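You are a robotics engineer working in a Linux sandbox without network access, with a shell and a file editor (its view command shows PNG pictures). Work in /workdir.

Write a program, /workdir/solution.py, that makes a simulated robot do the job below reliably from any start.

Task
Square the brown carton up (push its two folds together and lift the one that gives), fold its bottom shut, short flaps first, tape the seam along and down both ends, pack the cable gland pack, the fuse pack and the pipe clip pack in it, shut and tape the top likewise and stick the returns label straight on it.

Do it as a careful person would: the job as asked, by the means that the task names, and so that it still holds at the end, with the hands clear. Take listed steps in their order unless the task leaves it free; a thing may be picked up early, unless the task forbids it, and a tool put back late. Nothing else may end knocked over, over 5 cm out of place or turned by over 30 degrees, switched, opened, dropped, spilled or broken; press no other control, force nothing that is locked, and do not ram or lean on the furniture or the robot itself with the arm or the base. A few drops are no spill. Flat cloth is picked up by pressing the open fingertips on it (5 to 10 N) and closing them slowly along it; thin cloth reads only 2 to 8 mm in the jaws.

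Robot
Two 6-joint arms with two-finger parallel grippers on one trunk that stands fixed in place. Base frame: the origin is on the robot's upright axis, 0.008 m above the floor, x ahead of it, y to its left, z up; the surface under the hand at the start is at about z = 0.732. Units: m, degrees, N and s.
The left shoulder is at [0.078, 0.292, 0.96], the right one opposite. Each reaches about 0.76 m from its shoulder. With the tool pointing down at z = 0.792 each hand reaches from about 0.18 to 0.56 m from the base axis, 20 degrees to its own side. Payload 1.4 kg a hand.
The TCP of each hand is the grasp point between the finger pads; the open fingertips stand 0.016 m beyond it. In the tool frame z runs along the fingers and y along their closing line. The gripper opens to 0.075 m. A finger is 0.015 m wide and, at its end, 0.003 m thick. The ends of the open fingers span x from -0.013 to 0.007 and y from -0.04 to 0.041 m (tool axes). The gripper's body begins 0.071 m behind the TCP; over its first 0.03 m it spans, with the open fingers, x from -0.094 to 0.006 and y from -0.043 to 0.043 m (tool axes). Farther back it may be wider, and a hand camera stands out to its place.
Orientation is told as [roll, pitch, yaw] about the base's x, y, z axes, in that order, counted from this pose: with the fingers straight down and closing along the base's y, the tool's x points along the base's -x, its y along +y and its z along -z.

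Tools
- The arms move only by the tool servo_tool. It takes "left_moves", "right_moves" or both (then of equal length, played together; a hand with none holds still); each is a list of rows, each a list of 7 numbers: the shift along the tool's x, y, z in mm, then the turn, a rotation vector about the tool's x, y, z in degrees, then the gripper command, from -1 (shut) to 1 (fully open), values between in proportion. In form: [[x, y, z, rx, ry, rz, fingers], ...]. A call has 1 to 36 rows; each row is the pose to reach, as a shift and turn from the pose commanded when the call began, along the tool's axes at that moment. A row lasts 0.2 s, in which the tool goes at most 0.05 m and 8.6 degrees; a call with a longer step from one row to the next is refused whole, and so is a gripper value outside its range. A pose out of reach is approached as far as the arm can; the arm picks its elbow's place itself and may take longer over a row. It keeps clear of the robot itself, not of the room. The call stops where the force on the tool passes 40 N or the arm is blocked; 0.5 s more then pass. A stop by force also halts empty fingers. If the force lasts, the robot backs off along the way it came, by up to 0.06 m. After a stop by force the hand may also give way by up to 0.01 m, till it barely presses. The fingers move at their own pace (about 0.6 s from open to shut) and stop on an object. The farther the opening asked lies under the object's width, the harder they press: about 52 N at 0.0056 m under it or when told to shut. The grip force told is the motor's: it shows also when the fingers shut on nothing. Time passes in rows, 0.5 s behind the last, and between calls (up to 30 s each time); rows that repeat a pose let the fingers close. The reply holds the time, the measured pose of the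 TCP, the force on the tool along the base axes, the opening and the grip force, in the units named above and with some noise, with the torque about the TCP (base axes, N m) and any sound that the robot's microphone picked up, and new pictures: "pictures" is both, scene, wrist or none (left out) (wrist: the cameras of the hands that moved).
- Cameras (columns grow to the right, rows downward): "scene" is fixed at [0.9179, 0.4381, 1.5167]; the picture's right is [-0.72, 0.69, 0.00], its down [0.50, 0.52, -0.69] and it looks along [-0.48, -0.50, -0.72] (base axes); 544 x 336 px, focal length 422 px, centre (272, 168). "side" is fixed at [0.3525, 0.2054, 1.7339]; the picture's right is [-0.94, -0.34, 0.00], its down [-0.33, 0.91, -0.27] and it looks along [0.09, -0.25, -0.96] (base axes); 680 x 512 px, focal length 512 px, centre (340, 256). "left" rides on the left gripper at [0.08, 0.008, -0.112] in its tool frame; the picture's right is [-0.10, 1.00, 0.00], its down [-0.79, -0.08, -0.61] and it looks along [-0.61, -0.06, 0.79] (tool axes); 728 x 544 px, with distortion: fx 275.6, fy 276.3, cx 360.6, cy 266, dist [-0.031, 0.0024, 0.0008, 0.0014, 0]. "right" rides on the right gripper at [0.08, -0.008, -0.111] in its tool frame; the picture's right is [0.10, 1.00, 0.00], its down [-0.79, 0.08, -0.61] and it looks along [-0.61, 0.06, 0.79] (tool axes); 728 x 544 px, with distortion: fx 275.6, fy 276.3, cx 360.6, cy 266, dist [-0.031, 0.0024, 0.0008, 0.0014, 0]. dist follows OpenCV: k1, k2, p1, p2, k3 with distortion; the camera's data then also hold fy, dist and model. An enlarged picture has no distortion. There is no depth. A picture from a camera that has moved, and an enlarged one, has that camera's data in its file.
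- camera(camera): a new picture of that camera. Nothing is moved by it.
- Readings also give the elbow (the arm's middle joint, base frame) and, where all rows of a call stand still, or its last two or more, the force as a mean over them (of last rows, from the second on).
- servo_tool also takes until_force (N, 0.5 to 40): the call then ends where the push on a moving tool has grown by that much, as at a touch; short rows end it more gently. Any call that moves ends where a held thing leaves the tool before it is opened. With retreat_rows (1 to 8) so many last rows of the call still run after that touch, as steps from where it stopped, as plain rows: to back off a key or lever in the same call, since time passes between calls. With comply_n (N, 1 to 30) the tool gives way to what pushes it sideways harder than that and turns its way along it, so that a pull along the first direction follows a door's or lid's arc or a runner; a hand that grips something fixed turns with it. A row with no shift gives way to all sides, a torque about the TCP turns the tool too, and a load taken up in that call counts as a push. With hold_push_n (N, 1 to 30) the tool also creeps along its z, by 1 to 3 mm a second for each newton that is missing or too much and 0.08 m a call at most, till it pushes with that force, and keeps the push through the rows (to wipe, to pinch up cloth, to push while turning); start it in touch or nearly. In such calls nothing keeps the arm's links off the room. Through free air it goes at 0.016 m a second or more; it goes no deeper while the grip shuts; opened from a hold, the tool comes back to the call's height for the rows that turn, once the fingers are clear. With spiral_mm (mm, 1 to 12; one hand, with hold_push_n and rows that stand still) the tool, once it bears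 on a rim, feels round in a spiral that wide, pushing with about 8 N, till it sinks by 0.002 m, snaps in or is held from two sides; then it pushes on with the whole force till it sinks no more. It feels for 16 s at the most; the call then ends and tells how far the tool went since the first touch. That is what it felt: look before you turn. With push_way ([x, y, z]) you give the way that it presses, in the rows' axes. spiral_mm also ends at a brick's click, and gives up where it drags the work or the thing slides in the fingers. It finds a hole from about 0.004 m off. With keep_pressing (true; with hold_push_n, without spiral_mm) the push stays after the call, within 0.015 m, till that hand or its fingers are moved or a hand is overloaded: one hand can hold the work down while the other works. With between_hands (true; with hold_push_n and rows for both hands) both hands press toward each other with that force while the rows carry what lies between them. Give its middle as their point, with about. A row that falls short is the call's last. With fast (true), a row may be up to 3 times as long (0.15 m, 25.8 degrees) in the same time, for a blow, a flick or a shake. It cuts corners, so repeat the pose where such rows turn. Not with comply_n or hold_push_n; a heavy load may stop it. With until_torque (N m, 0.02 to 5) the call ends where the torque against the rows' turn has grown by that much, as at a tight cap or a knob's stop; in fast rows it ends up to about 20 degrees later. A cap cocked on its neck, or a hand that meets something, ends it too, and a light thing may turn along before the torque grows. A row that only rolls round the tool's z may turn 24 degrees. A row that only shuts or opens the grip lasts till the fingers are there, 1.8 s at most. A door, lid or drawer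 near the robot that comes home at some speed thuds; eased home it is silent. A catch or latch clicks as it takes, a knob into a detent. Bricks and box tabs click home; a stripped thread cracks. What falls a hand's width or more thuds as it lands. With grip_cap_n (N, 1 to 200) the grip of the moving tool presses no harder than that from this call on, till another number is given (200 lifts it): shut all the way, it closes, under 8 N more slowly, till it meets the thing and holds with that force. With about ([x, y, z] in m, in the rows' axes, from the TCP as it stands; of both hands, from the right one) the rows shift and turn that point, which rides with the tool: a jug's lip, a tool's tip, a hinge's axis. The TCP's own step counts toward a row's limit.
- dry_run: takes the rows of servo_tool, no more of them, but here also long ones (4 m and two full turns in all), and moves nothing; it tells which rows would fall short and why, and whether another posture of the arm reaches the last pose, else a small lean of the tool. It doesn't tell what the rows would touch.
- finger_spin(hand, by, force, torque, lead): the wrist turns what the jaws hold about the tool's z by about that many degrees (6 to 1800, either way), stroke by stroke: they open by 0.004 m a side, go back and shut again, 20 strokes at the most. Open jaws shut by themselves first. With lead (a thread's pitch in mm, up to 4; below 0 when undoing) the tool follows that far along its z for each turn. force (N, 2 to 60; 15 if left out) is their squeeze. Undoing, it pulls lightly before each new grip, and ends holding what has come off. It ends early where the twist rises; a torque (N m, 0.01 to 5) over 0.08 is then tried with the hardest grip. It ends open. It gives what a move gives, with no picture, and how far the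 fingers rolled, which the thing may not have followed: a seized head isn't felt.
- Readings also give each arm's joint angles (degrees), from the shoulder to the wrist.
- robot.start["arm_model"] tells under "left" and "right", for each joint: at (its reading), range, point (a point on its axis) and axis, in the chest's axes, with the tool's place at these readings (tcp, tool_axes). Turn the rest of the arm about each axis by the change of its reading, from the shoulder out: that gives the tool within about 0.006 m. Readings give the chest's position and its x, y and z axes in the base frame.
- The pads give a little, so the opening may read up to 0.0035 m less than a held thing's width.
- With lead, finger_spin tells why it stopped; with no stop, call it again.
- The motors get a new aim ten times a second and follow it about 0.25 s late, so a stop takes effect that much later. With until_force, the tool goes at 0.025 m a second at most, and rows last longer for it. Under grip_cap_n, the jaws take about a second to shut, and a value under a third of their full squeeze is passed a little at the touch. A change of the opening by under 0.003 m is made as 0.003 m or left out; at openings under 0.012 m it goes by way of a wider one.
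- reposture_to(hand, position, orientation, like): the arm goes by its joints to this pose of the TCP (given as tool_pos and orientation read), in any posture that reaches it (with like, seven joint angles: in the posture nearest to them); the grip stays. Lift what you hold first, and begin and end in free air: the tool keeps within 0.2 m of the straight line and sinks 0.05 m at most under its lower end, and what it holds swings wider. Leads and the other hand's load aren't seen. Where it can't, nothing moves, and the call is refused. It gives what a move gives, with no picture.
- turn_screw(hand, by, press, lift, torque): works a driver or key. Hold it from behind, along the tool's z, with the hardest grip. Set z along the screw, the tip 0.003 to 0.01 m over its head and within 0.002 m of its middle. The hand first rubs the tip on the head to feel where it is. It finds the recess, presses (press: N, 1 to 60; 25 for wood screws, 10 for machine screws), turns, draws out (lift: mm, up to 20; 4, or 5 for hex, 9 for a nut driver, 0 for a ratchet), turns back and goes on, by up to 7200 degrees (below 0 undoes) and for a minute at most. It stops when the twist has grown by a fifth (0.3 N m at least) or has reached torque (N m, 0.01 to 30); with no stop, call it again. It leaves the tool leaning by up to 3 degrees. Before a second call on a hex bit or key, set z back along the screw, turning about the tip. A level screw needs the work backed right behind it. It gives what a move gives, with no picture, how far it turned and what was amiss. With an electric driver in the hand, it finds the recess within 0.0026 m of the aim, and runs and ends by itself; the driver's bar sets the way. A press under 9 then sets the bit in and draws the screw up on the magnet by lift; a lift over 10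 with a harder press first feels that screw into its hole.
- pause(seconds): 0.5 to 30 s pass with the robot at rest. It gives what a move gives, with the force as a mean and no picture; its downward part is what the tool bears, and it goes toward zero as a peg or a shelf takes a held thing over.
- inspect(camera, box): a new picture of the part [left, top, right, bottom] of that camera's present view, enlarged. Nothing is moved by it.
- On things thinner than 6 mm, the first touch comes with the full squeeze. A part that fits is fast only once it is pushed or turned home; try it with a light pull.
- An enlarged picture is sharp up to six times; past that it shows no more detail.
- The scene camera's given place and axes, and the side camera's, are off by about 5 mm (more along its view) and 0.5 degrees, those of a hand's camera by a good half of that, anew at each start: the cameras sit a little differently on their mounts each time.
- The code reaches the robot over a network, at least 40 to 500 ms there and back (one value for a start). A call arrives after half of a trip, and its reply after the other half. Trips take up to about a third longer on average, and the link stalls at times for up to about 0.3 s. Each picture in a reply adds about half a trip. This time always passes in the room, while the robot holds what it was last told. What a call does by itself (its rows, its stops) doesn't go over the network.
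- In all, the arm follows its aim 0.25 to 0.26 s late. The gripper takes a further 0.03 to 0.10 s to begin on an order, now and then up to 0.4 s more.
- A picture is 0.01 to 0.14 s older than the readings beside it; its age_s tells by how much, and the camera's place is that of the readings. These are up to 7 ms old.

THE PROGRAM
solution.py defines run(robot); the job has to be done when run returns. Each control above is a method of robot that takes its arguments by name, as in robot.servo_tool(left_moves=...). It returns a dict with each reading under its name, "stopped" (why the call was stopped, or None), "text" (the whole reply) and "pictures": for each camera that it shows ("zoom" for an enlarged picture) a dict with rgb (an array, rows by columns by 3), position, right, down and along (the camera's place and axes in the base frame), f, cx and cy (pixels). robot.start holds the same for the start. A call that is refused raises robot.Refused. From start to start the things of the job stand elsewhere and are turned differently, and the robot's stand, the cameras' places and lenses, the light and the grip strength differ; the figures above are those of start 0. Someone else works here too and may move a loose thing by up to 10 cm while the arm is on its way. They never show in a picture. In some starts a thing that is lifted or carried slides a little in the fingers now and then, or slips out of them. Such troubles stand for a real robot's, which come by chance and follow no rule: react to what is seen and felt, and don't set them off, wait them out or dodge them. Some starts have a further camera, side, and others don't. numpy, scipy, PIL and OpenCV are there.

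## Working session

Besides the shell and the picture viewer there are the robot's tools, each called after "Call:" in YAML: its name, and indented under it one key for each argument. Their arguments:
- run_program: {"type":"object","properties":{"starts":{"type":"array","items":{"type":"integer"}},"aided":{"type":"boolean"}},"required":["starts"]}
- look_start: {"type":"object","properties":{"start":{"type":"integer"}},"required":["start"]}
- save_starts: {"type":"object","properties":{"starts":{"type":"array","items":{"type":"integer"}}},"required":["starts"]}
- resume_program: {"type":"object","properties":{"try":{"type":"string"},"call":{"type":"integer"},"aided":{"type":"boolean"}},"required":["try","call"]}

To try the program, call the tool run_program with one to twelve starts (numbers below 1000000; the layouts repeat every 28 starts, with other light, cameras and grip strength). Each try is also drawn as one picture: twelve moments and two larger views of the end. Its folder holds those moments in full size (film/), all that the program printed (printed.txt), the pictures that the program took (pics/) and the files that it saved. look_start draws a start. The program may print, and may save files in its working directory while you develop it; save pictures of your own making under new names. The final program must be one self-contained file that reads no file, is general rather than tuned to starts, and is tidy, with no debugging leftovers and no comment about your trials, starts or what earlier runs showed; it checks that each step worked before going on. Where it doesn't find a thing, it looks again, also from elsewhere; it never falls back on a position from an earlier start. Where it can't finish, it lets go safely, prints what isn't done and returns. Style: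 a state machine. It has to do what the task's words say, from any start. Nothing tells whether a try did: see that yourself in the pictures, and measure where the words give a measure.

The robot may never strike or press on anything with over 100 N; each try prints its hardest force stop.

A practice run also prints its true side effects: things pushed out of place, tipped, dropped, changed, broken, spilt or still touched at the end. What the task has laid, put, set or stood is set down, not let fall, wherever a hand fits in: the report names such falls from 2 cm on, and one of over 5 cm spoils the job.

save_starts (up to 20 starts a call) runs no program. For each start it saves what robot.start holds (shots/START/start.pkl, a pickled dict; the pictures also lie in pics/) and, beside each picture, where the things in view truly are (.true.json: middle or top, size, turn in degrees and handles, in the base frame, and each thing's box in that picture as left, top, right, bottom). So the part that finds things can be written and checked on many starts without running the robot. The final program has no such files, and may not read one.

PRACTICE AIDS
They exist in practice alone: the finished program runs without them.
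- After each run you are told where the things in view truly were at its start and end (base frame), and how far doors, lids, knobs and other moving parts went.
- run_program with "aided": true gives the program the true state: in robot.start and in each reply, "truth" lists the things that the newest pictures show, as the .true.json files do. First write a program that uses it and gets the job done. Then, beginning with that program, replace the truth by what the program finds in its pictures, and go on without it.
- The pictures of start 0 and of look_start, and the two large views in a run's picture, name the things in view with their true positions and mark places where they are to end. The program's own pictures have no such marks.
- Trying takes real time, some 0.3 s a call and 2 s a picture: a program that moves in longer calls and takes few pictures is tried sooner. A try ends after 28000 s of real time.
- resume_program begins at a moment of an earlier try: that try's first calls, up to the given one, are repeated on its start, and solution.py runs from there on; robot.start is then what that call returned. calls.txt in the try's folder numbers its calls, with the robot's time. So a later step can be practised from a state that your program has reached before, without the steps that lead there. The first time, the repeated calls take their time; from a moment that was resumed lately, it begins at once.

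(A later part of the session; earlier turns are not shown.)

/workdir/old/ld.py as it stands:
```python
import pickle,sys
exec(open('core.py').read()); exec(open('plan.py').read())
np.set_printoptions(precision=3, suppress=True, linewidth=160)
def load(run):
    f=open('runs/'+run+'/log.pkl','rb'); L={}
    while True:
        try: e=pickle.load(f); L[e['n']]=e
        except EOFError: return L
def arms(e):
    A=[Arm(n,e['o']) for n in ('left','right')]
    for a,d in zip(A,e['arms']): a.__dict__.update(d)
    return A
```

```bash
cd /workdir && (dmesg 2>/dev/null | grep -i -E "oom|killed" | tail -8); cat dry.py | head -60; cat job0.py
```

```text
"""dry.py RUN state [as] | dry.py L[,L..]|all [dz] : run the job with perfect arms and eyes"""
import os; os.environ['OMP_NUM_THREADS']='1'
exec(open('ld.py').read())
OUT=[]
def play(s,rows,options):
    for a in rows[0]:
        a.T=a.told=a.goal; a.command=rows[-1][a][0]; a.q=ik(a.sign,a.T)[0]
        a.gap=max(a.order,getattr(a,'width',0))
        if a.order>0.011: a.width=0; a.gap=a.order
        l=leeway(a.sign,np.array([r[a][0] for r in rows])).min()
        if l<0.01: OUT.append('reach(%s %s %.0f)'%([f for f in traceback.extract_stack() if f.name not in ('play','move','go')][-1].name,a.name[0],l))
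    s.heard='rip'+' snap'*(traceback.extract_stack()[-4].name=='finish_tape' and traceback.extract_stack()[-3].name=='go'); return True
Body.play=play; Body.wait=lambda s,t:None
def grip(s,arm,gap,cap=200):
    f=sys._getframe(1).f_locals; arm.order=gap
    arm.width=(f['load'].width if 'load' in f else 0.004) if gap==0 else 0; arm.gap=max(gap,arm.width); return arm.gap
Body.grip=grip
Eyes.view=lambda *a,**k:None; Eyes.close_ups=lambda *a:[]; Looking.glances=lambda *a:[]
Carton.find=Thing.find=lambda *a,**k:True; Thing.find_hold=lambda s,*a:a[2]
if os.path.exists('drystub.py'): exec(open('drystub.py').read())
def go(job,name,until=()):
    OUT.clear(); st=getattr(job,name); t=time.time()
    try:
        while st and st.__name__ not in until: name=st.__name__; st=st()
        r='ok'
    except Setback as e: r='SETBACK %s %s'%(e,'>'.join(dict.fromkeys(f.name for f in traceback.extract_tb(e.__traceback__)[2:] if f.name[0] not in '<_')))
    return '%s %s %.0fs %s'%(name,r,time.time()-t,' '.join(dict.fromkeys(OUT)))
def fresh(L,dz=0):
    class R: start=pickle.load(open(glob.glob('shots/*/start.pkl')[0],'rb'))
    job=Job(R); job.room=room=upgrade(loads(open('lay.pkl','rb').read())[L]); dz=0.737+dz-room.z; room.z+=dz
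    for t in [room.flat,room.gun,room.label,room.leaflet]+room.packs: t.T=shifted(t.T,dz*Z)
    for a in job.body.arms: a.goal=a.T=a.told=a.command=fk(a.sign,REST)[0]; a.q=REST
    return job
def resumed(run,name):
    job=state(run,name.split('#')[0],int((name+'#0').split('#')[1]))['job']; upgrade(job.room); job.carton and job.carton.__dict__.setdefault('sprung',False); [setattr(a,'adrift',False) for a in job.body.arms]
    job.__dict__.setdefault('lost', None); job.torn=False; job.setbacks=Counter(); job.__dict__.setdefault('done', {'pack the ' + p.name for p in job.__dict__.get('packed', [])}); job.body.__dict__.setdefault('trail',[])
    for a in job.body.arms: a.width=a.gap*(a.order==0)
    return job
def one(a):
    try: return '%d %s'%(a[0],go(fresh(*a),'arrange'))
    except Exception: return '%d %s'%(a[0],str([(f.name,f.lineno) for f in traceback.extract_tb(sys.exc_info()[2])][-2:])+repr(sys.exc_info()[1]))
if __name__=='__main__' and len(sys.argv)>1:
    A=sys.argv[1:]
    if '_' in A[0]:
        print(go(resumed(*A[:2]),A[-1].split('#')[0]))
    else:
        import multiprocessing as mp
        with mp.Pool() as p: print('\n'.join(p.map(one,[(L,float((A+[0])[1])) for L in (sorted(loads(open('lay.pkl','rb').read())) if A[0]=='all' else map(int,A[0].split(',')))],1)))


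# ---------------------------------------------------------------- the job

LENS, AXIS, GAZE = np.array([0.08, 0, -0.112]), unit([-0.61, 0, 0.79]), unit([-0.36, 0, 0.93])
REST = np.array([0, -8, 98, 76, 90, 0.0])


class Looking:
    """Finding things, and the first two states of the job."""

    def __init__(self, robot):
        self.body = Body(robot)
        self.left, self.right = self.body.arms
        self.eyes = Eyes(self.body)
        self.room, self.done, self.setbacks, self.torn = Room(), set(), Counter(), False
        self.carton = self.work = self.home = self.park = None

    def lookouts(self, arm, point, distances, obstacles, steep=0.55, most=400):
        """Poses from which an arm's camera looks down at a point."""
        R = ATTITUDES[(ATTITUDES @ GAZE)[:, 2] < -steep]
        poses = np.concatenate([at(point, R, LENS + d * GAZE) for d in distances])
        poses = poses[ik(arm.sign, poses[:, 0])[0][:, 1] > -20]
        far = np.abs(ik(arm.sign, poses[:, 0])[0] - arm.q).mean(1)
        other = self.body.other(arm)
        return Options(arm, poses, [obstacles + [Balls(other.balls(other.q))]], arm.gap, far / most * 10, most, touch=False)

    def rest(self, arm, obstacles, swing=0):
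        self.body.travel(arm, fk(arm.sign, REST + [swing, 0, 0, 0, 0, 0])[0], obstacles, 0)

    def withdraw(self, arm):
        """An arm stops pressing, draws back and goes to rest."""
        self.body.go(arm, [arm.goal, way_out(arm)], speed=0.06)
        self.rest(arm, self.obstacles())

    def survey(self):
        """Finds the flat carton and the leaflet roughly."""
        room, eyes = self.room, self.eyes
        air = [Block(pose((0.5, 0, room.z)), (2, 3, 0.24))]
        for swing in (10, -25):
            for arm in self.body.arms[::-1]:
                self.rest(arm, air, swing)
            views = {camera: eyes.view(camera) for camera in eyes.tones}
            for view in views.values():
                view.balance()
            found = [thing.candidates(list(views.values()), room.z, thing.region) for thing in (room.flat, room.leaflet)]
            if all(some and some[0][0] > 0.2 for some in found):
                room.flat.T, room.leaflet.T = (place(some[0][1], room.z) for some in found)
                eyes.tones = {camera: view.balance(app(room.flat.T, cuboid((0.3, 0.18, 0)))) for camera, view in views.items()}
                return self.measure
        raise Setback('the carton is not to be seen')

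    def measure(self):
        """Calibrates arms and cameras on the flat carton and finds everything else in the same pictures."""
        room, body, eyes = self.room, self.body, self.eyes
        middle = room.flat.T[:3, 3]
        air = [Block(pose((0.5, 0, room.z)), (2, 3, 0.19)),
               Block(room.leaflet.T @ SLANT, (0.48, 0.14, 0.36), (0, 0.04, 0.17))]
        shots = [Shot(camera, pose(), eyes.view(camera)) for camera in eyes.fixed]
        for arm in body.arms:
            options = self.lookouts(arm, middle, (0.28, 0.34, 0.41), air, most=4000)
            poses = options.poses[options.cost < options.cost.min() + 0.9, 0]
            q, chosen = ik(arm.sign, poses)[0], [0]
            while len(chosen) < 9:
                chosen.append(cdist(q / q.std(0), q[chosen] / q.std(0)).min(1).argmax())
            while chosen:
                with suppress(Setback):
                    body.travel(arm, poses[chosen.pop(np.abs(q[chosen] - arm.q).max(1).argmin())], air, 0)
                    shots.append(Shot(arm.name, arm.told, eyes.view(arm.name)))
            for swing in (15, -20):
                self.rest(arm, air, swing)
                shots.append(Shot(arm.name, arm.told, eyes.view(arm.name)))
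        errors, mounts, x = calibrate(shots, room.flat.pieces, [*middle[:2], heading(room.flat.T[:, 0]), room.z])
        for arm in body.arms:
            arm.calibrate(*errors[arm.name])
        eyes.mounts = mounts
        views, room.z = [shot.view for shot in shots], x[3]

        def slots(T):
            points = np.array([[(x, y, 0.012) for x in np.linspace(-0.039, -0.031, 9)] for y in (-0.11, -0.08, 0.08, 0.11)])
            readings = [view.read('light', app(T, points)) for view in views]
            return np.mean(np.concatenate([np.ptp(light, axis=1)[seen.all(1)] for light, seen in readings]))

        room.flat.T = max((place(x + [0, 0, turn, 0], room.z) for turn in (0, 180)), key=slots)
        room.find_edge(views)
        room.leaflet.find(views, room.z, 0.2)
        for thing in [room.gun, room.label] + room.packs:
            if not thing.find(views, room.z, 0.4):
                self.seek(thing, air)
        return self.arrange

    def seek(self, thing, obstacles):
        """Looks from ever new places: where a thing was last, then all over its part of the table."""
        arm, views = self.right if thing is self.room.gun else self.left, []
        points = [] if thing.T is None else [app(thing.T, thing.middle)] * 2
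        points += [app(self.room.edge, (x, arm.sign * y, 0)) for x, y in ((0.22, 0.35), (0.15, 0.4), (0.35, 0.3), (0.25, 0.55), (0.2, 0.1))]
        for point in points:
            with suppress(Setback):
                options = self.lookouts(arm, point, (0.3, 0.38, 0.47), obstacles, 0.7)
                lenses = options.poses[:, 0, :3] @ [*LENS, 1]
                known = sum(3 * np.exp(-np.linalg.norm(lenses - view.T[:3, 3], axis=1) / 0.1) for view in views)
                self.body.travel(arm, options.poses[(options.cost + known).argmin(), 0], obstacles, 0)
                views += self.unscreened([self.eyes.view(arm.name)], point)
                if thing.find(views if thing.fallen else views[-3:], self.room.z):
                    return
        raise Setback('the %s is not to be seen' % thing.name)

    def glances(self, point, radius):
        """Views of a place from the fixed cameras and from the hands that face it and press on nothing."""
        views = self.eyes.close_ups(point, radius)
        for arm in self.body.arms:
            if unit(point - app(arm.T, LENS)) @ arm.T[:3, :3] @ AXIS > cos(55) and not arm.force.any():
                views.append(self.eyes.view(arm.name))
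        return views

    def unscreened(self, views, point):
        """Hides the carton in those views in which it stands before a point."""
        for view in views:
            if self.carton and apart(view.T, self.carton.B)[0] < apart(view.T, pose(point))[0]:
                view.hidden |= view.mask(self.carton.pieces())
        return views

    def sight(self, thing):
        """Looks where a thing is now. Returns whether it is where it was before."""
        was, middle = thing.T, app(thing.T, thing.middle)
        if not thing.find(self.unscreened(self.glances(middle, 0.13 + thing.size.max() / 2), middle), self.room.z):
            self.seek(thing, self.obstacles())
        distance, angle = apart(was, thing.T)
        return distance < 0.015 and angle < 10

    def aim_at(self, arm, thing):
        """Where a thing is for the hand that is about to take it, which its own camera tells best. None if it has been moved."""
        if thing.fallen:
            return thing.T
        share, T = thing.refine([self.eyes.view(arm.name)], thing.T[2, 3], spot_of(thing.T), 0.01)
        if share > 0.65 and np.less(apart(T, thing.T), [0.018, 10]).all():
            return T
        return thing.T if self.sight(thing) else None

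    def obstacles(self, *without):
        return self.room.around(*without) + (self.carton.blocks() if self.carton else [self.room.flat.block()])

    def glimpse(self, loose=()):
        """Looks at the carton from where the cameras are. Returns whether it was made out."""
        views = self.glances(self.carton.B[:3, 3], 0.27)
        best = self.carton.find(views, loose)
        for other in [self.carton.at(B) for B in self.carton.others if best < 0.8]:
            share = other.find(views, loose)
            if share > best + 0.05:
                best, self.carton = share, other
        if best:
            self.carton.others, self.carton.sprung = [], False
        return best > 0

    def locate(self, loose=()):
        """Finds where the opened carton is, how square, and how its loose flaps stand."""
        for arm in [None] + [arm for arm in self.body.arms if not arm.force.any() and not arm.weight]:
            if arm:
                self.look_at(arm, self.carton.B[:3, 3], (0.3, 0.36, 0.43))
            if self.glimpse(loose):
                return self.carton.B
        raise Setback('the carton is not as it should be')

    def fetch(self, arm, thing, planner):
        """Lifts a thing as the planner says, and returns where that has it go. If it slides in the fingers it is taken anew,
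        and once also if it cannot be seen there."""
        body, load, unseen = self.body, thing.load, 0
        for _ in range(7):
            taken, held, spot = planner()
            body.travel(arm, backed(thing.T @ taken), self.obstacles(), load.gap)
            seen = self.aim_at(arm, thing)
            if seen is None:
                continue
            T = seen @ taken
            body.travel(arm, backed(T, 0.05), self.obstacles(), load.gap)
            body.settle(arm)
            body.go(arm, T, speed=0.06)
            if np.linalg.norm(arm.error()) < 0.012:
                if not self.ease(arm):
                    body.settle(arm, tries=1)
                if abs(body.grip(arm, 0, load.force) - load.width) < 0.005 + 0.006 * thing.fallen:
                    thing.held = held
                    body.go(thing.burden(arm, held), shifted(T, 0.018 * Z), speed=0.08)
                    slid = self.feel(arm, thing)
                    unseen += slid is None
                    if unseen > 1 if slid is None else slid < load.slack:
                        return spot
                    if thing.held is not None:
                        body.go(arm, shifted(arm.goal, (thing.T - arm.T @ inv(thing.held))[2, 3] * Z), speed=0.05)
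            self.release(arm, thing)
            self.sight(thing)
        raise Setback('the %s cannot be taken' % thing.name)

    def put(self, arm, thing, spot):
        """Carries what an arm holds to a spot, sets it down and lets go of it."""
        body = self.body
        body.travel(arm, shifted(spot @ thing.held, 0.025 * Z), self.obstacles())
        self.check_hold(arm, thing)
        body.go(arm, shifted(spot @ thing.held, 0.012 * Z), speed=0.1)
        body.settle(arm)
        body.go(arm, shifted(spot @ thing.held, -0.001 * Z), speed=0.04)
        self.release(arm, thing)
        thing.T = spot
        self.sight(thing)

    def bring(self, ways):
        """Takes the arms to their waypoints through free air, the left one first."""
        obstacles = self.obstacles()
        if self.left in ways and self.left.clearance(ik(1, ways[self.left].T)[0], [Balls(self.right.balls(self.right.q))]) < 0.05:
            self.rest(self.right, obstacles, 10)
        for arm, way in ways.items():
            self.body.travel(arm, way.T, obstacles, way.gap)

    def slide(self, arms, path, points, around, force=6):
        """Fingertips press on top of a thing, at points of it, and lead it along a path."""
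        body = self.body
        plans = dict(zip(arms, plan_slide(arms, path, points, around)))
        self.bring({arm: Way(shifted(plan.poses[0], 0.03 * Z), gap=0) for arm, plan in plans.items()})
        body.move(**{arm.name: [plan.poses[0], Way(plan.poses[0], -force * Z)] for arm, plan in plans.items()}, speed=0.05)
        body.move(**{arm.name: [Way(T, force * (0.75 * unit(T[:3, 3] - S[:3, 3]) - Z)) for S, T in zip(plan.poses, plan.poses[1:])]
                     for arm, plan in plans.items()}, speed=0.06)
        ends = {arm.name: shifted(arm.goal, arm.error()) for arm in arms}
        body.move(**{name: [Way(T, -4 * Z), T, shifted(T, 0.04 * Z)] for name, T in ends.items()}, speed=0.1)

    def draw(self, arm, thing, point, force):
        path = plan_draw(arm, self.room, thing, self.obstacles(thing)[1:])
        self.slide([arm], path, [[point]], self.obstacles(thing), force)
        thing.T = path[-1]

    def put_aside(self, pack, claimed):
        """Moves a pack to within easy reach of the left hand and off the claimed points. One that lies too far for
        that hand is first handed over by the right one, or drawn nearer."""
        room = self.room

        def carry(arm, claim):
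            self.put(arm, pack, self.fetch(arm, pack, lambda: plan_aside(arm, self.left, room, pack, self.work, claim, self.obstacles(pack))))

        if not in_reach(self.left, room, pack, pack_holds(pack)):
            if in_reach(self.right, room, pack, pack_holds(pack)):
                carry(self.right, [])
                self.rest(self.right, self.obstacles())
            else:
                self.draw(self.left, pack, pack.size[2] * Z, 6)
                self.look_at(self.left, pack.T[:3, 3], (0.25, 0.33))
                self.sight(pack)
        carry(self.left, [Balls(np.insert(claimed, 3, 0.01, 1))])

    def feel(self, arm, thing):
        """Looks how a thing lies in the hand, if it is still there. Returns how far it has slid, or None if that does not show."""
        was, thing.held = thing.held, None
        arm.carry()
        if not arm.gap > 0.01 > arm.order:
            if app(arm.T, TIP)[2] > self.room.z + 0.05:
                thing.T, thing.fallen = place(spot_of(arm.T @ inv(was)), self.room.z), True
            return np.inf
        seen = thing.find_hold(self.eyes.view(arm.name), arm.T, was)
        thing.held = was if seen is None else seen
        thing.burden(arm, thing.held)
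        return None if seen is None else apart(was, seen)[0]

    def prod(self, arm, plan, moved=bool):
        """A fingertip makes one stroke, unless its aim is found to have moved on the way there."""
        self.rest(self.body.other(arm), self.obstacles(), -20)
        self.body.travel(arm, plan.poses[0], self.obstacles(), 0)
        if not moved():
            self.body.settle(arm)
            self.body.go(arm, list(plan.poses[::-1]), speed=0.04)
            self.rest(arm, self.obstacles())

    def ease(self, arm):
        """An arm that has come down on something sooner than expected stops leaning on it. Returns whether it had."""
        leans = arm.push()[2] < -7 and arm.error()[2] > 0.0015
        if leans:
            self.body.go(arm, shifted(arm.goal, arm.error()[2] * Z), speed=0.06)
        return leans

    def release(self, arm, thing):
        arm.carry()
        thing.held = None
        self.body.go(arm, shifted(arm.goal, max(0, arm.error()[2] - 0.001) * Z))
        self.body.grip(arm, thing.load.gap)
        self.body.clear(arm)
        back = backed(arm.goal)
        self.body.go(arm, [back, shifted(back, max(0, self.room.z + thing.size[2] + 0.02 - app(back, TIP)[2]) * Z)], speed=0.1)
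        self.body.clear(arm)

    def moved(self):
        """Whether the carton is seen to have been moved since the last look."""
        was = self.carton.B
        return self.glimpse() and apart(was, self.carton.B)[0] > 0.007

    def look_at(self, arm, point, distances, steep=0.55):
        obstacles = self.obstacles()
        self.body.travel(arm, self.lookouts(arm, point, distances, obstacles, steep).best().poses[0], obstacles)

    def stand_by(self, arm, blocks):
        """An arm goes to rest as near to the work as it can without being in the way of these blocks."""
        swing = next((swing for swing in (10, 0, -10, -20, -30) if arm.clearance(REST + [swing, 0, 0, 0, 0, 0], blocks, 0) > 0.06), -40)
        self.rest(arm, self.obstacles(), swing)

    def check_hold(self, arm, thing):
        self.feel(arm, thing)
        if thing.held is None:
            raise Setback('the %s has slipped from the hand' % thing.name)
```

```bash
cd /workdir && cat see.py
```

```text
# ---------------------------------------------------------------- pictures

SHELF = np.array([(x, y, 0.835, 0.035) for x in np.linspace(-0.05, 0.12, 5) for y in np.linspace(-0.4, 0.4, 21)])
TABLE_COLOUR, CARD_COLOUR = np.array([63.0, 60, 55]), np.array([185.0, 150, 108])


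def grid(low, high, step, z):
    x, y = np.meshgrid(*(np.arange(a, b + step / 2, step) for a, b in zip(low[:2], high[:2])))
    return np.stack([x, y, np.full(x.shape, z)], -1)


def ramp(value, low, high):
    return np.clip((value - low) / (high - low), 0, 1)


def sample(image, px, outside=0):
    px = np.asarray(px, np.float32)
    return cv2.remap(image, px[..., 0], px[..., 1], cv2.INTER_LINEAR, borderValue=outside)


class View:
    """A picture without distortion and colour cast, the pose of its camera, and which parts are hidden."""

    def __init__(self, picture, gains=(1, 1, 1), tint=0):
        self.f = np.array([picture['f'], picture.get('fy', picture['f'])])
        self.centre = np.array([picture['cx'], picture['cy']]) - 0.5
        self.T = pose(picture['position'], aim(picture['along'], x=picture['right']))
        rgb = np.asarray(picture['rgb'], np.float32)
        if picture.get('dist') is not None:
            K = np.eye(3)
            K[:2] = np.column_stack([np.diag(self.f), self.centre])
            rgb = cv2.undistort(rgb + 1, K, np.array(picture['dist'], float)) - 1
        self.hidden = cv2.dilate(np.uint8(rgb.max(-1) < 0), np.ones((5, 5)))
        self.gains, self.tint = np.float32(gains), tint
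        self.rgb = cv2.GaussianBlur(rgb.clip(0), (0, 0), 0.7) * self.gains
        self.colours = {}

    def balance(self, card=None):
        """Evens out brightness and colour cast, by the table or better by a patch of the carton. Returns
        the gains that do it and how brown the table looks then."""
        table = self.rgb[self.mask([cuboid((0.5, 1.0, 0), (0.55, 0, 0.74))]) > self.hidden]
        patch = self.rgb[self.mask([] if card is None else [card]) > self.hidden]
        if len(table) > 500:
            table = table[table.sum(1).argsort()[len(table) // 6:len(table) // 2]].mean(0)
            gains = CARD_COLOUR / np.median(patch, 0) if len(patch) > 100 else np.sqrt(TABLE_COLOUR / table)
            gains = np.float32(gains * TABLE_COLOUR.sum() / (gains @ table))
            self.gains, self.tint = self.gains * gains, max(0, (gains * table) @ [1, 0, -1])
            self.rgb, self.colours = self.rgb * gains, {}
        return self.gains, self.tint

    def hide(self, balls):
        p = app(inv(self.T), balls[:, :3])
        sizes = self.f[0] * balls[:, 3] * np.linalg.norm(p, axis=1) ** 0.5 / p[:, 2].clip(0.01) ** 1.5
        for px, size, depth, radius in zip(self.project(balls[:, :3]), sizes, p[:, 2], balls[:, 3]):
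            if depth > 1.5 * radius:
                cv2.circle(self.hidden, (int(px[0]), int(px[1])), int(size) + 1, 1, -1)

    def colour(self, name):
        """How much each pixel is of a colour, from 0 to 1. The white label of a pack counts with its colour."""
        if name not in self.colours:
            r, g, b = np.moveaxis(np.log(self.rgb + 6), -1, 0)
            warm, dull = r - g, g - b
            strong = ramp(np.ptp(self.rgb, axis=-1), 12, 24)
            red = ramp(warm, 0.35, 0.6) * ramp(warm - dull, 0.1, 0.3)
            yellow = ramp(dull - 2 * warm.clip(0), 0.12, 0.3) * ramp(dull, 0.25, 0.4) * ramp(warm, -0.2, -0.1)
            like = {'red': lambda: strong * red,
                    'yellow': lambda: strong * yellow,
                    'green': lambda: strong * ramp(-warm, 0.15, 0.35) * ramp(dull, 0, 0.12),
                    'blue': lambda: strong * ramp(b - r, 0.3, 0.55) * ramp(-dull, 0.05, 0.15),
                    'brown': lambda: (ramp(self.rgb[..., 0] - self.rgb[..., 2] - self.tint, 6, 20) * (1 - red) * (1 - yellow)
                                      * ramp(r - b, 0.26, 0.4) * ramp(warm, 0.02, 0.1)),
                    'orange': lambda: strong * ramp(r - b, 0.2, 1.4),
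                    'white': lambda: ramp(self.rgb.min(-1), 120, 180) * (1 - ramp(np.abs(r - b), 0.15, 0.3)),
                    'light': lambda: g / 6}[name]().astype(np.float32)
            if name in ('red', 'yellow', 'green'):
                patches = cv2.morphologyEx(np.uint8(like > 0.5), cv2.MORPH_CLOSE, np.ones((5, 5)))
                filled = np.zeros_like(like)
                for patch in cv2.findContours(patches, cv2.RETR_EXTERNAL, cv2.CHAIN_APPROX_SIMPLE)[0]:
                    cv2.fillConvexPoly(filled, cv2.convexHull(patch), 1)
                like = np.maximum(like, filled * ramp(self.rgb.min(-1), 70, 100))
            self.colours[name] = like
        return self.colours[name]

    def read(self, colour, points):
        """How much of a colour shows at rows of points, and which of them are in sight."""
        px = self.project(points)
        seen = sample(self.hidden, px, 1) == 0
        return sample(self.colour(colour), px) * seen, seen

    def project(self, points):
        p = app(inv(self.T), points)
        return (p[..., :2] / np.maximum(p[..., 2:], 0.002) * self.f + self.centre).clip(-20000, 20000)

    def rays(self, px):
        """The directions, in the camera's axes, in which it sees pixels."""
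        xy = (px - self.centre) / self.f
        return np.concatenate([xy, np.ones_like(xy[..., :1])], -1)

    def mask(self, pieces):
        """Where convex pieces lie in the picture."""
        mask = np.zeros(self.hidden.shape, np.uint8)
        for piece in pieces:
            cv2.fillConvexPoly(mask, cv2.convexHull(self.project(piece).round().astype(np.int32)), 1)
        return mask

    def outline(self, pieces, step):
        """Points on the outline of convex pieces, their outward normals in the picture, and the corners
        they lie between."""
        corners = np.concatenate(pieces)
        px = self.project(corners)
        ahead = app(inv(self.T), corners)[:, 2] > 0.02
        first, found, hulls = 0, [], []
        for piece in pieces:
            hull = first + cv2.convexHull(px[first:first + len(piece)].astype(np.float32), returnPoints=False)[:, 0]
            first += len(piece)
            hulls.append(px[hull])
            for i, j in zip(hull, np.roll(hull, -1)):
                count = round(np.linalg.norm(corners[i] - corners[j]) / step - 0.2) * int(ahead[i] and ahead[j])
                found += [(i, j, (k + 0.5) / count) for k in range(count)]
        i, j, t = np.reshape(found, (-1, 3)).T
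        i, j, t = i.astype(int), j.astype(int), t[:, None]

        def outward(a, b):
            return (b - a)[:, ::-1] * [1, -1] / (np.linalg.norm(b - a, axis=1, keepdims=True) + 1e-9)

        points, normals = corners[i] * (1 - t) + corners[j] * t, outward(px[i], px[j])
        beside = self.project(points) + np.multiply.outer([0.4, 3], normals)
        free = np.ones(len(points), bool)
        for hull in hulls:
            sides = outward(hull, np.roll(hull, -1, 0))
            free &= ((beside @ sides.T - dot(hull, sides)).max(-1) > 0).all(0)
        return points[free], normals[free], np.column_stack([i, j])[free]

    def edges(self, pieces, colour, reach):
        """Looks across the outline for where the thing's colour ends. Returns the rays to these places,
        the corners they belong between, and how many places could be looked at."""
        points, normals, ends = self.outline(pieces, 0.006)
        if not len(points):
            return np.zeros((0, 3)), ends, 0
        px = self.project(points)
        half = int(reach * self.f[0] / np.linalg.norm(points.mean(0) - self.T[:3, 3])) + 6
        lines = px[:, None] + np.arange(-half, half + 1)[:, None] * normals[:, None]
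        hidden = sample(self.hidden, lines, 1) > 0
        seen = ~hidden[:, half - 3:half + 4].any(1)
        drop = cv2.filter2D(sample(self.colour(colour), lines), -1, np.array([[1, 1, 1, 0, -1, -1, -1]]) / 3)
        drop[cv2.dilate(np.uint8(hidden), np.ones((1, 7))) > 0] = 0
        best = 4 + (drop - 0.2 * np.abs(np.linspace(-1, 1, 2 * half + 1)))[:, 4:-4].argmax(1)
        rows = np.arange(len(px))
        near = best[:, None] + np.arange(-2, 3)
        change = np.abs(np.gradient(sample(self.rgb, lines), axis=1)).sum(-1)[rows[:, None], near] ** 4 + 1e-9
        offset = (change * near).sum(1) / change.sum(1) - half
        good = seen & (drop[rows, best] > 0.3)
        return self.rays(px + offset[:, None] * normals)[good], ends[good], seen.sum()


def misses(camera, corners, rays, ends):
    """How far rays from a camera pass by the edges between corners."""
    a, b = np.moveaxis(app(inv(camera), corners)[ends], 1, 0)
    normal = cross(a, b)
    return (dot(normal, rays) / np.linalg.norm(normal, axis=1) / np.linalg.norm(rays, axis=1)
            * np.linalg.norm(a + b, axis=1) / 2)


def fit(views, shape, colour, guess, spread, reaches=(0.016, 0.008, 0.004)):
    """Adjusts the numbers that a shape depends on until its outline lies on what the views show.
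    Returns them with the share of the outline that agrees."""
    x = guess = np.array(guess, float)
    for reach in reaches:
        pieces = shape(x)
        found = [view.edges(pieces, colour, reach) for view in views]

        def off(x):
            corners = np.concatenate(shape(x))
            return np.concatenate([misses(view.T, corners, *seen[:2]) for view, seen in zip(views, found)])

        x = least_squares(lambda x: np.r_[np.arcsinh(off(x) * 6 / reach), (x - guess) / spread], x,
                          x_scale=spread, max_nfev=8).x
    return x, (np.abs(off(x)) < 0.65 * reach).sum() / max(30, sum(seen[2] for seen in found))


def place(x, z):
    return pose((x[0], x[1], z), rot(Z, x[2]))


def spot_of(T):
    return [T[0, 3], T[1, 3], heading(T[:, 0])]


def search(views, pieces, colour, middle, radius, step, yaws):
    """Tries places round a middle. Returns how well the best of them suits the views, and its x, y and yaw."""
    spots = grid(middle - radius, middle + radius, step, middle[2]).reshape(-1, 1, 3)
    best = (-1, 0, 0, 0)
    for yaw in yaws:
        total, count = np.zeros(len(spots)), np.zeros(len(spots))
        placed = [app(pose(middle, rot(Z, yaw)), piece) for piece in pieces]
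        for view in views:
            points, normals, _ = view.outline(placed, 1.2 * step)
            if len(points):
                across = 0.75 * step * normals @ view.T[:3, :2].T
                (inner, a), (outer, b) = (view.read(colour, points + d + spots - middle) for d in (-across, across))
                total += ((inner - outer) * (a & b)).sum(1)
                count += (a & b).sum(1)
        score = total / np.maximum(count, 0.6 * count.max() + 5)
        best = max(best, (score.max(), *spots[score.argmax(), 0, :2], yaw))
    return best[0], np.array(best[1:])


def patches(views, colour, low, high, z, size, count=3):
    """The places at a height where most views show a patch of a colour and size."""
    spots = grid(np.subtract(low, size), np.add(high, size), 0.01, z)
    amount, seen = np.sum([view.read(colour, spots) for view in views], 0)
    share = amount / np.maximum(seen, 1 + len(views) / 6)
    share = cv2.GaussianBlur(share, (0, 0), 25 * size) - cv2.GaussianBlur(share, (0, 0), 70 * size)
    share[((spots[..., :2] < low) | (spots[..., :2] > high)).any(-1)] = -1
    found, top = [], share.max()
    while len(found) < count and share.max() > max(0.01, 0.5 * top):
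        found.append(spots.reshape(-1, 3)[share.argmax()])
        share[np.linalg.norm(spots - found[-1], axis=-1) < 0.8 * size] = -1
    return found


class Eyes:
    """The cameras, with what is known about their colour cast and how they sit on their mounts."""

    def __init__(self, body):
        self.body = body
        pictures = body.robot.start['pictures']
        self.fixed = {name: dict(pictures[name], rgb=np.shape(pictures[name]['rgb']))
                      for name in ('scene', 'side') if name in pictures}
        self.tones = {name: () for name in pictures}
        self.mounts = {name: pose() for name in pictures}

    def view(self, camera, box=None):
        if box is None:
            picture = self.body.take(self.body.robot.camera(camera=camera))['pictures'][camera]
        else:
            picture = self.body.take(self.body.robot.inspect(camera=camera, box=box))['pictures']['zoom']
        view = View(picture, *self.tones[camera])
        for arm in self.body.arms:
            if arm.name == camera:
                view.T = arm.T @ inv(arm.told) @ view.T
        view.T = view.T @ self.mounts[camera]
        for arm in self.body.arms:
            view.hide(arm.balls(arm.q))
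        view.hide(SHELF)
        return view

    def close_up(self, camera, point, radius):
        """An enlarged view of a place from a fixed camera, or None if it lies outside its picture."""
        data = self.fixed[camera]
        way = np.subtract(point, data['position'])
        scale = data['f'] / (way @ data['along'])
        middle = np.array([data['cx'] + scale * (way @ data['right']), data['cy'] + scale * (way @ data['down'])])
        low, high = (np.clip(middle + s * scale * radius, 0, data['rgb'][1::-1]).astype(int) for s in (-1, 1))
        return self.view(camera, [*low.tolist(), *high.tolist()]) if (high - low > scale * radius).all() else None

    def close_ups(self, point, radius):
        return [view for view in (self.close_up(camera, point, radius) for camera in self.fixed) if view]
```

```bash
cd /workdir && cat ld.py dev.py
```

```text
import mk,sys,glob
exec(compile(mk.source()+open('dev.py').read(),'solution.py','exec')); print=_print
def load(run,kind): return [(n,loads(b)) for k,n,b in mk.records(run) if k==kind]
def state(run,name,k=0): return [e for n,e in load(run,'state') if e['state']==name][k]
def draw(v,*shapes,w=None):
    im=(v.rgb*(1-0.4*v.hidden[...,None]*[0,1,0])).clip(0,255).astype('u1')[...,::-1].copy()
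    for pieces,c in zip(shapes,[(0,255,0),(0,0,255),(255,0,255)]*9):
        for p in v.project(v.outline(pieces,0.006)[0]): cv2.circle(im,(int(p[0]+.5),int(p[1]+.5)),1,c,-1)
    return im
def sheet(ims,cols,w):
    h=w*3//4; o=[]
    for i in ims:
        k=min(w/i.shape[1],h/i.shape[0]); i=cv2.resize(i,None,fx=k,fy=k,interpolation=cv2.INTER_AREA)[:h,:w]; c=np.zeros((h,w,3),'u1'); c[:i.shape[0],:i.shape[1]]=i; o.append(c)
    o+=[o[0]*0]*(-len(o)%cols); cv2.imwrite('v/m.png',np.vstack([np.hstack(o[i:i+cols]) for i in range(0,len(o),cols)]))
def true_pose(name,T):
    t=T[{'carton':'brown carton','tape gun':'blue tape gun'}.get(name,name)]; R=rot(Z,t['yaw'])
    p=np.array(t['centre'])+R@{'carton':[.075,0,0],'tape gun':[.038,.003,0],'leaflet':[0,-.0965,0]}.get(name,[0,0,0]); p[2]=T['fuse pack']['foot_top_z'][0]
    return pose(p,R)
def exact(T):
    ref={'':(0,0),' left wall':(-.035,0),' back wall':(.15,0),' right wall':(.185,0)}
    for e,s in (('top',1),('bottom',-1)): ref.update({' front %s flap'%e:(0,s*.088),' back %s flap'%e:(.15,s*.088),' left %s flap'%e:(-.035,s*.0845),' right %s flap'%e:(.185,s*.0845)})
    a=np.array([(*v,0) for k,v in ref.items() if 'brown carton'+k in T])-[.075,0,0]; b=np.array([T['brown carton'+k]['centre'] for k in ref if 'brown carton'+k in T])
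    r=least_squares(lambda x:(app(place(x,0),a)-b)[:,:2].ravel(),[*b.mean(0)[:2],T['brown carton']['yaw']]); return np.r_[r.x,T['brown carton']['centre'][2]-.002]
def fits(run,*ns,w=400,cols=4):
    V={n:e['view'] for n,e in [(n,loads(b)) for k,n,b in mk.records(run) if k=='view' and any(m-5<=n<=m for m in ns)]}
    sheet([draw(V[k],e['pieces']) for n,e in load(run,'fit') if n in ns for k in e['views']],cols,w)
def arms_at(run,m): return [loads(b)['arms'] for k,n,b in mk.records(run) if k in('move','view') and n==m][0]
def pics(run,*ns): return [loads(b)['view'].rgb.clip(0,255).astype('u1')[...,::-1] for k,n,b in mk.records(run.replace('_','_start')) if k=='view' and n in ns]
def vw(run,n): return [loads(b) for k,m,b in mk.records(run.replace('_','_start')) if k=='view' and m==n][0]


# ================================================================ development harness (not part of the final program)
import pickle, io, time, traceback
np.set_printoptions(precision=3, suppress=True, linewidth=160)
_G = globals(); _print = print; _log = _pk = None
def print(*a): _print(*a, file=_log, flush=True)
def fmt(v, k=1): return ','.join(f'{x * k:.0f}' for x in v)
def leeway(sign, T):
    q, slack = ik(sign, T); return np.minimum(np.minimum(q - JOINT_LOW, JOINT_HIGH - q).min(-1), slack * 1000)
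Load.__new__.__defaults__ = (0,)
class D: n = 0; share = 0; truth = {}; fresh = {}; job = None; o = None; pics = 0; t0 = time.time(); views = []
class Counted:
    def __init__(s, r): s.r = r; s.start = r.start; s.Refused = r.Refused
    def __getattr__(s, name):
        def call(**kw):
            D.n += 1
            return getattr(s.r, name)(**kw)
        return call
class Pk(pickle.Pickler):
    def persistent_id(s, o):
        if isinstance(o, Counted): return 'robot'
        if isinstance(o, type) and _G.get(o.__name__) is o: return o.__name__
def dumps(o):
    f = io.BytesIO(); Pk(f).dump(o); return f.getvalue()
def loads(b, robot=None):
    u = pickle.Unpickler(io.BytesIO(b)); u.persistent_load = lambda n: robot if n == 'robot' else _G[n]; return u.load()
def _vget(v):
    d = dict(v.__dict__, colours={}); d['rgb'] = cv2.imencode('.jpg', (v.rgb / v.gains).clip(0, 255).round().astype('u1'), [1, 97, 7, 0x111111])[1]; d['hidden'] = cv2.imencode('.png', v.hidden)[1]; return d
def _vset(v, d):
    v.__dict__.update(d); v.rgb = cv2.imdecode(d['rgb'], 1).astype('f4') * v.gains; v.hidden = cv2.imdecode(d['hidden'], 0)
View.__getstate__, View.__setstate__ = _vget, _vset
def patch(cls):
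    def deco(f):
        old = getattr(cls, f.__name__); setattr(cls, f.__name__, lambda s, *a, **k: f(old, s, *a, **k)); return _G.get(f.__name__)
    return deco
def record(kind, **k): pickle.dump((kind, D.n, dumps(dict(k, truth=D.truth, fresh=list(D.fresh)))), _pk); _pk.flush()
def carton_text():
    c = D.fresh.get('brown carton')
    d = {''.join(w[0] for w in n.split()[2:]): t['now'] for n, t in D.fresh.items() if 'now' in t}
    w = d.get('lw', d.get('rw', 180 - d.get('bw', 999)))
    return 'wall %.0f ' % w + ' '.join(f'{k}={v:.0f}' for k, v in sorted(d.items()) if k[-1] == 'f' and abs(v) > 1.5) + (' @%s y%.0f t%.0f' % (fmt(np.add(c['centre'], D.fresh.get('brown carton back wall', c)['centre']), 500), c['yaw'], c['tilt']) if c else '')
def arm_text(a): return f"{a.name[0]} {fmt(app(a.T, a.contact), 1000)} e {fmt(a.error(), 1000)} F {fmt(a.push())} g {a.gap * 1000:.0f}"
def hooks():
    @patch(Body)
    def take(old, s, o):
        D.fresh = {t['name']: t for t in o.get('truth') or []}; D.truth.update(D.fresh); D.o = o
        if o.get('stopped'): print('!STOP', D.n, o['stopped'][:150])
        for k in o:
            if 'out of reach' in k: print('!SHORT', D.n, k[:5], str(o[k])[-90:])
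        h = re.findall('heard: (.*)', o.get('text', ''))
        if h and h != ['rip']: print('!SOUND', D.n, h)
        return old(s, o) if 'left_tool_pos' in o else o
    @patch(Body)
    def play(old, s, rows, options):
        for arm in rows[0]:
            T = np.array([r[arm][0] for r in rows]); T = T[leeway(arm.sign, T).argmin()]
            if leeway(arm.sign, T) < 0.01: print('!reach', D.n + 1, arm.name, ik(arm.sign, T)[0].round(0))
        r = old(s, rows, options)
        who = [f for f in traceback.extract_stack() if f.name not in ('play', '<lambda>', 'move', 'go')][-1]
        print(' ', D.n, who.name, ' | '.join(arm_text(a) for a in rows[0]), '#', carton_text(), 'rip' * ('rip' in s.heard))
        record('move', arms=s.arms); return r
    @patch(Eyes)
    def view(old, s, camera, box=None):
        v = old(s, camera, box); v.n = D.n; record('view', view=v, camera=camera, arms=s.body.arms); return v
    @patch(Carton)
    def find(old, s, views, loose):
        r = old(s, views, loose); print('~', D.n, 'carton', r, len(views), 'share %.2f' % D.share, fmt(s.B[:3, 3], 1000), 'y%.1f c%.0f' % (heading(s.B[:, 0]), s.corner), fmt(s.upper), '#', carton_text()); record('fit', views=[v.n for v in views], pieces=carton_pieces(s.B, s.upper, s.lower, s.corner)); return r
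    @patch(Thing)
    def find(old, s, views, *a):
        r = old(s, views, *a)
        if s.T is not None: record('fit', views=[v.n for v in views], pieces=[app(s.T, p) for p in s.pieces])
        if len(views) < 9: t = D.truth.get(s.name.replace('tape', 'blue tape').replace('carton', 'brown carton')); print('~', D.n, s.name, r, len(views), 'share %.2f' % D.share, r and (fmt(s.T[:2, 3], 1000), round(heading(s.T[:, 0]))), t and (fmt(t['centre'], 1000), t['yaw']), *([fmt(s.T[2, :3], 100), t and t['tilt']] if s.fallen else []))
        return r
    @patch(Thing)
    def find_hold(old, s, view, tool, held):
        r = old(s, view, tool, held); views = [view]; t = D.fresh.get(s.name.replace('tape', 'blue tape'))
        if r is not None: record('fit', views=[v.n for v in views], pieces=[app(tool @ inv(r), p) for p in s.pieces]); d = inv(held) @ r
        print('~', D.n, 'hold', r is not None and (fmt(d[:3, 3], 1000), fmt(rotvec(d[:3, :3])), fmt(app(tool @ inv(r), s.middle), 1000)), t and (fmt(t['centre'], 1000), t['tilt'])); return r
    def fit2(*a, fit=fit):
        r = fit(*a); D.share = r[1]; return r
    _G['fit'] = fit2
    @patch(Job)
    def enter(old, s, state):
        record('state', job=s, state=state.__name__); print('=', D.n, state.__name__, '%.0fs' % (time.time() - D.t0), carton_text())
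        if state.__name__ in UNTIL and D.n > (RESUME or {'n': 0})['n']:
            UNTIL.remove(state.__name__)
            if state.__name__ not in UNTIL: return None
        try: return old(s, state)
        except Exception as e:
            print('!SETBACK' if isinstance(e, Setback) else '!CRASH', D.n, e if isinstance(e, Setback) else repr(e), [f.name + ':%d' % f.lineno for f in traceback.extract_tb(e.__traceback__) if f.name not in ('enter', '<lambda>')]); raise
    @patch(Job)
    def come_away(old, s):
        try: return old(s)
        except Exception as e:
            print('!RECOVER' if isinstance(e, Setback) else '!CRASH', D.n, repr(e), [f.name + ':%d' % f.lineno for f in traceback.extract_tb(e.__traceback__) if f.name != '<lambda>']); raise
def upgrade(room):
    room.packs.sort(key=lambda p: -p.size[2])
    things = lambda r: [r.flat, r.gun, r.label, r.leaflet] + r.packs
    for old, new in zip(things(room), things(Room())): old.__dict__ = {**new.__dict__, **{k: v for k, v in old.__dict__.items() if k in ('T', 'held', 'holder', 'fallen', 'corner')}}; old.__class__ = new.__class__
    return room
def run(robot):
    global _log, _pk
    _log, _pk = open('log.txt', 'w'), open('log.pkl', 'wb'); hooks(); robot = Counted(robot)
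    if RESUME:
        e = loads(RESUME['state'], robot); job, state, D.n, D.truth = e['job'], RESUME.get('as') or e['state'], RESUME['n'], e['truth']; upgrade(job.room); job.carton and job.carton.__dict__.setdefault('sprung', False); [a.__dict__.setdefault('adrift', False) for a in job.body.arms]
    else: job, state = Job(robot), 'survey'
    if RESUME and 'arms' in RESUME:
        for a, b in zip(job.body.arms, loads(RESUME['arms'], robot)['arms']): a.__dict__.update(b.__dict__)
    job.__dict__.setdefault('torn', False); job.setbacks = Counter(); job.__dict__.setdefault('done', {'pack the ' + p.name for p in job.__dict__.get('packed', [])}); job.body.__dict__.setdefault('trail', [dict.fromkeys(job.body.arms)]); D.job = job; job.body.take(robot.start)
    try: job.run(getattr(job, state))
    except Setback: pass
    except Exception: print('!CRASH', traceback.format_exc())
    print('= end', D.n, '%.0fs' % (time.time() - D.t0), carton_text())
```

```bash
cd /workdir && grep -n "def calibrate" -A75 step2.py step1.py room.py core.py | grep -v "^--" | cut -d- -f3- | sed -n 1,110p
```

```text
room.py:273:def calibrate(shots, pieces, guess):
    """Finds the errors of the arms and of the camera mounts under which all shots show the flat carton in
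    one place. Returns them with that place (x, y, yaw, z), and corrects the shots' views."""
    signs, cameras = {'left': 1, 'right': -1}, sorted({shot.camera for shot in shots})
    spread = np.array([1, 1, 1, 2, 2, 2, 0.004, 0.004, 0.004] * 2 + [0.003, 0.003, 0.004, 0.4, 0.4, 0.4] * len(cameras)
                      + [0.05, 0.05, 10, 0.01])
    x = start = np.r_[np.zeros(len(spread) - 4), guess]
    seats = np.array([inv(shot.tool) @ shot.view.T for shot in shots])
    taken = {name: [shot.camera == name for shot in shots] for name in signs}
    joints = {name: ik(signs[name], np.array([shot.tool for shot in shots])[taken[name]])[0] for name in signs}

    def unpack(x):
        errors = {name: (v[:6], v[6:]) for name, v in zip(signs, x[:18].reshape(2, 9))}
        mounts = {camera: nudge(v) for camera, v in zip(cameras, x[18:-4].reshape(-1, 6))}
        tools = np.tile(pose(), (len(shots), 1, 1))
        for name, (offset, shift) in errors.items():
            tools[taken[name]] = pose(shift) @ fk(signs[name], joints[name] + offset)[0]
        poses = tools @ seats @ [mounts[shot.camera] for shot in shots]
        return errors, mounts, poses, app(place(x[-4:], x[-1]), pieces)

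    def match(view, placed, reaches):
        def shape(v):
            return app(view.T @ nudge(v) @ inv(view.T), placed)

        v, share = fit([view], shape, 'brown', np.zeros(6), [0.02] * 3 + [6] * 3, reaches)
        rays, ends, _ = view.edges(shape(v), 'brown', 0.004)
        good = (np.abs(misses(view.T, np.concatenate(shape(v)), rays, ends)) < 0.002) & (share > 0.6)
        return rays[good], ends[good]

    def off(x):
        poses, placed = unpack(x)[2:]
        return np.concatenate([misses(T, np.concatenate(placed), *seen) for T, seen in zip(poses, found)])

    for reaches in ((0.04, 0.02, 0.008, 0.004), (0.01, 0.004)):
        found = [match(shot.view, unpack(x)[3], reaches) for shot in shots]
        x = least_squares(lambda x: np.r_[np.arcsinh(off(x) / 0.005), (x - start) / spread], x, x_scale=spread, max_nfev=15).x
        for shot, T in zip(shots, unpack(x)[2]):
            shot.view.T = T
    if np.mean([len(rays) > 0 for rays, _ in found]) < 0.75 or np.percentile(np.abs(off(x)), 90) > 0.004:
        raise Setback('the pictures do not agree on where the carton lies')
    return *unpack(x)[:2], x[-4:]
core.py:235:    def calibrate(self, offset, shift):
        goal, self.offset, self.shift = self.as_told(self.goal), offset, shift
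        self.T, self.goal = self.truly(self.told), self.truly(goal)
        self.q = ik(self.sign, self.T)[0]

    def leeway(self, T):
        """How far poses are inside the arm's limits, in degrees or millimetres of reach."""
        q, slack = ik(self.sign, pose(-self.shift) @ T)
        return np.minimum(np.minimum(q - self.offset - JOINT_LOW, JOINT_HIGH + self.offset - q).min(-1), slack * 1000 - 3)

    def halted(self):
        self.command, self.goal = self.told, self.T
        self.force, self.lead, self.trim = np.zeros(3), np.zeros(6), np.zeros(6)

    def carry(self, weight=0.0, middle=TIP, contact=TIP, balls=()):
        """Tells the arm what it holds: its weight, middle, working point and shape, in tool axes."""
        self.weight, self.middle, self.contact, self.load = weight, middle, contact, np.reshape(balls, (-1, 4))

    def balls(self, q, gap=None):
        """The balls that enclose the arm and its load at these joint angles."""
        finger = FINGER_BALLS + [0, (self.gap if gap is None else gap) / 2, 0, 0]
        local = np.vstack([finger, finger * [1, -1, 1, 1], HAND_BALLS, self.load])
        T, joints, axes = fk(self.sign, q)
        hand = np.swapaxes(T[..., :3, :3] @ local[:, :3].T, -1, -2) + T[..., None, :3, 3]
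        elbow, cuff, wrist = joints[..., 2, :], joints[..., 3, :], joints[..., 4, :]
        crook = elbow + 0.24 * cross(cuff - elbow, axes[..., 2, :])
        links = [wrist + d * self.sign * axes[..., 4, :] for d in (0.035, 0.065)]
        links += [cuff + t * (crook - cuff) for t in np.linspace(0, 1, 6)] + [elbow]
        middles = np.concatenate([hand, np.stack(links, -2)], -2)
        radii = np.concatenate([local[:, 3], [0.046, 0.046, 0.046, 0.048, 0.052, 0.06, 0.068, 0.068, 0.06]])
        return np.concatenate([middles, np.broadcast_to(radii[:, None], middles.shape[:-1] + (1,))], -1)

    def clearance(self, q, obstacles, gap=None):
        balls = self.balls(q, gap)
        return np.min([(o.distance(balls[..., :3]) - balls[..., 3]).min(-1) for o in obstacles], 0)

    def route(self, T, obstacles, other, gap, margin=0.025):
        """Poses that lead the arm to T past the obstacles and the other arm when joined in joint space, or None.
        The robot itself judges its arms as they are commanded."""
        obstacles, judged = obstacles + [Balls(other.balls(other.q))], TRUNK + [Balls(other.balls(ik(other.sign, other.command)[0]))]

        def clearance(q):
            return np.minimum(self.clearance(q, obstacles, gap), self.clearance(q - self.offset, judged, gap))

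        ends = np.array([ik(self.sign, self.goal)[0], ik(self.sign, T)[0]])
        room = np.minimum(clearance(ends) - 0.003, margin)

        def free(a, b):
            q = np.linspace(a, b, int(np.abs(b - a).max() / 2.5) + 2)
            need = np.minimum((room + 0.0006 * np.abs(q[:, None] - ends).max(-1)).min(1), margin)
            return (clearance(q) >= need).all()

        if free(*ends):
            return [T]
        rng = np.random.default_rng(0)
        trees, weight = ([[ends[0]]], [[ends[1]]]), np.array([1, 1, 0.8, 0.5, 0.4, 0.2])
        for i in range(1500):
            spread = (8 + i / 15) / np.sqrt(weight)
            q = np.clip(rng.normal(ends[0] + rng.random() * (ends[1] - ends[0]), spread), JOINT_LOW + 8, JOINT_HIGH - 8)
            if q[2] < 25 or np.abs(ik(self.sign, fk(self.sign, q)[0])[0] - q).max() > 1 or not free(q, q):
                continue
            joined = []
            for tree in trees:
                near = sorted(tree, key=lambda path: np.linalg.norm((path[-1] - q) * weight))[:3]
                path = next((path for path in near if free(path[-1], q)), None)
                if path is not None:
                    tree.append(path + [q])
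                    joined.append(path)
            if len(joined) == 2:
```

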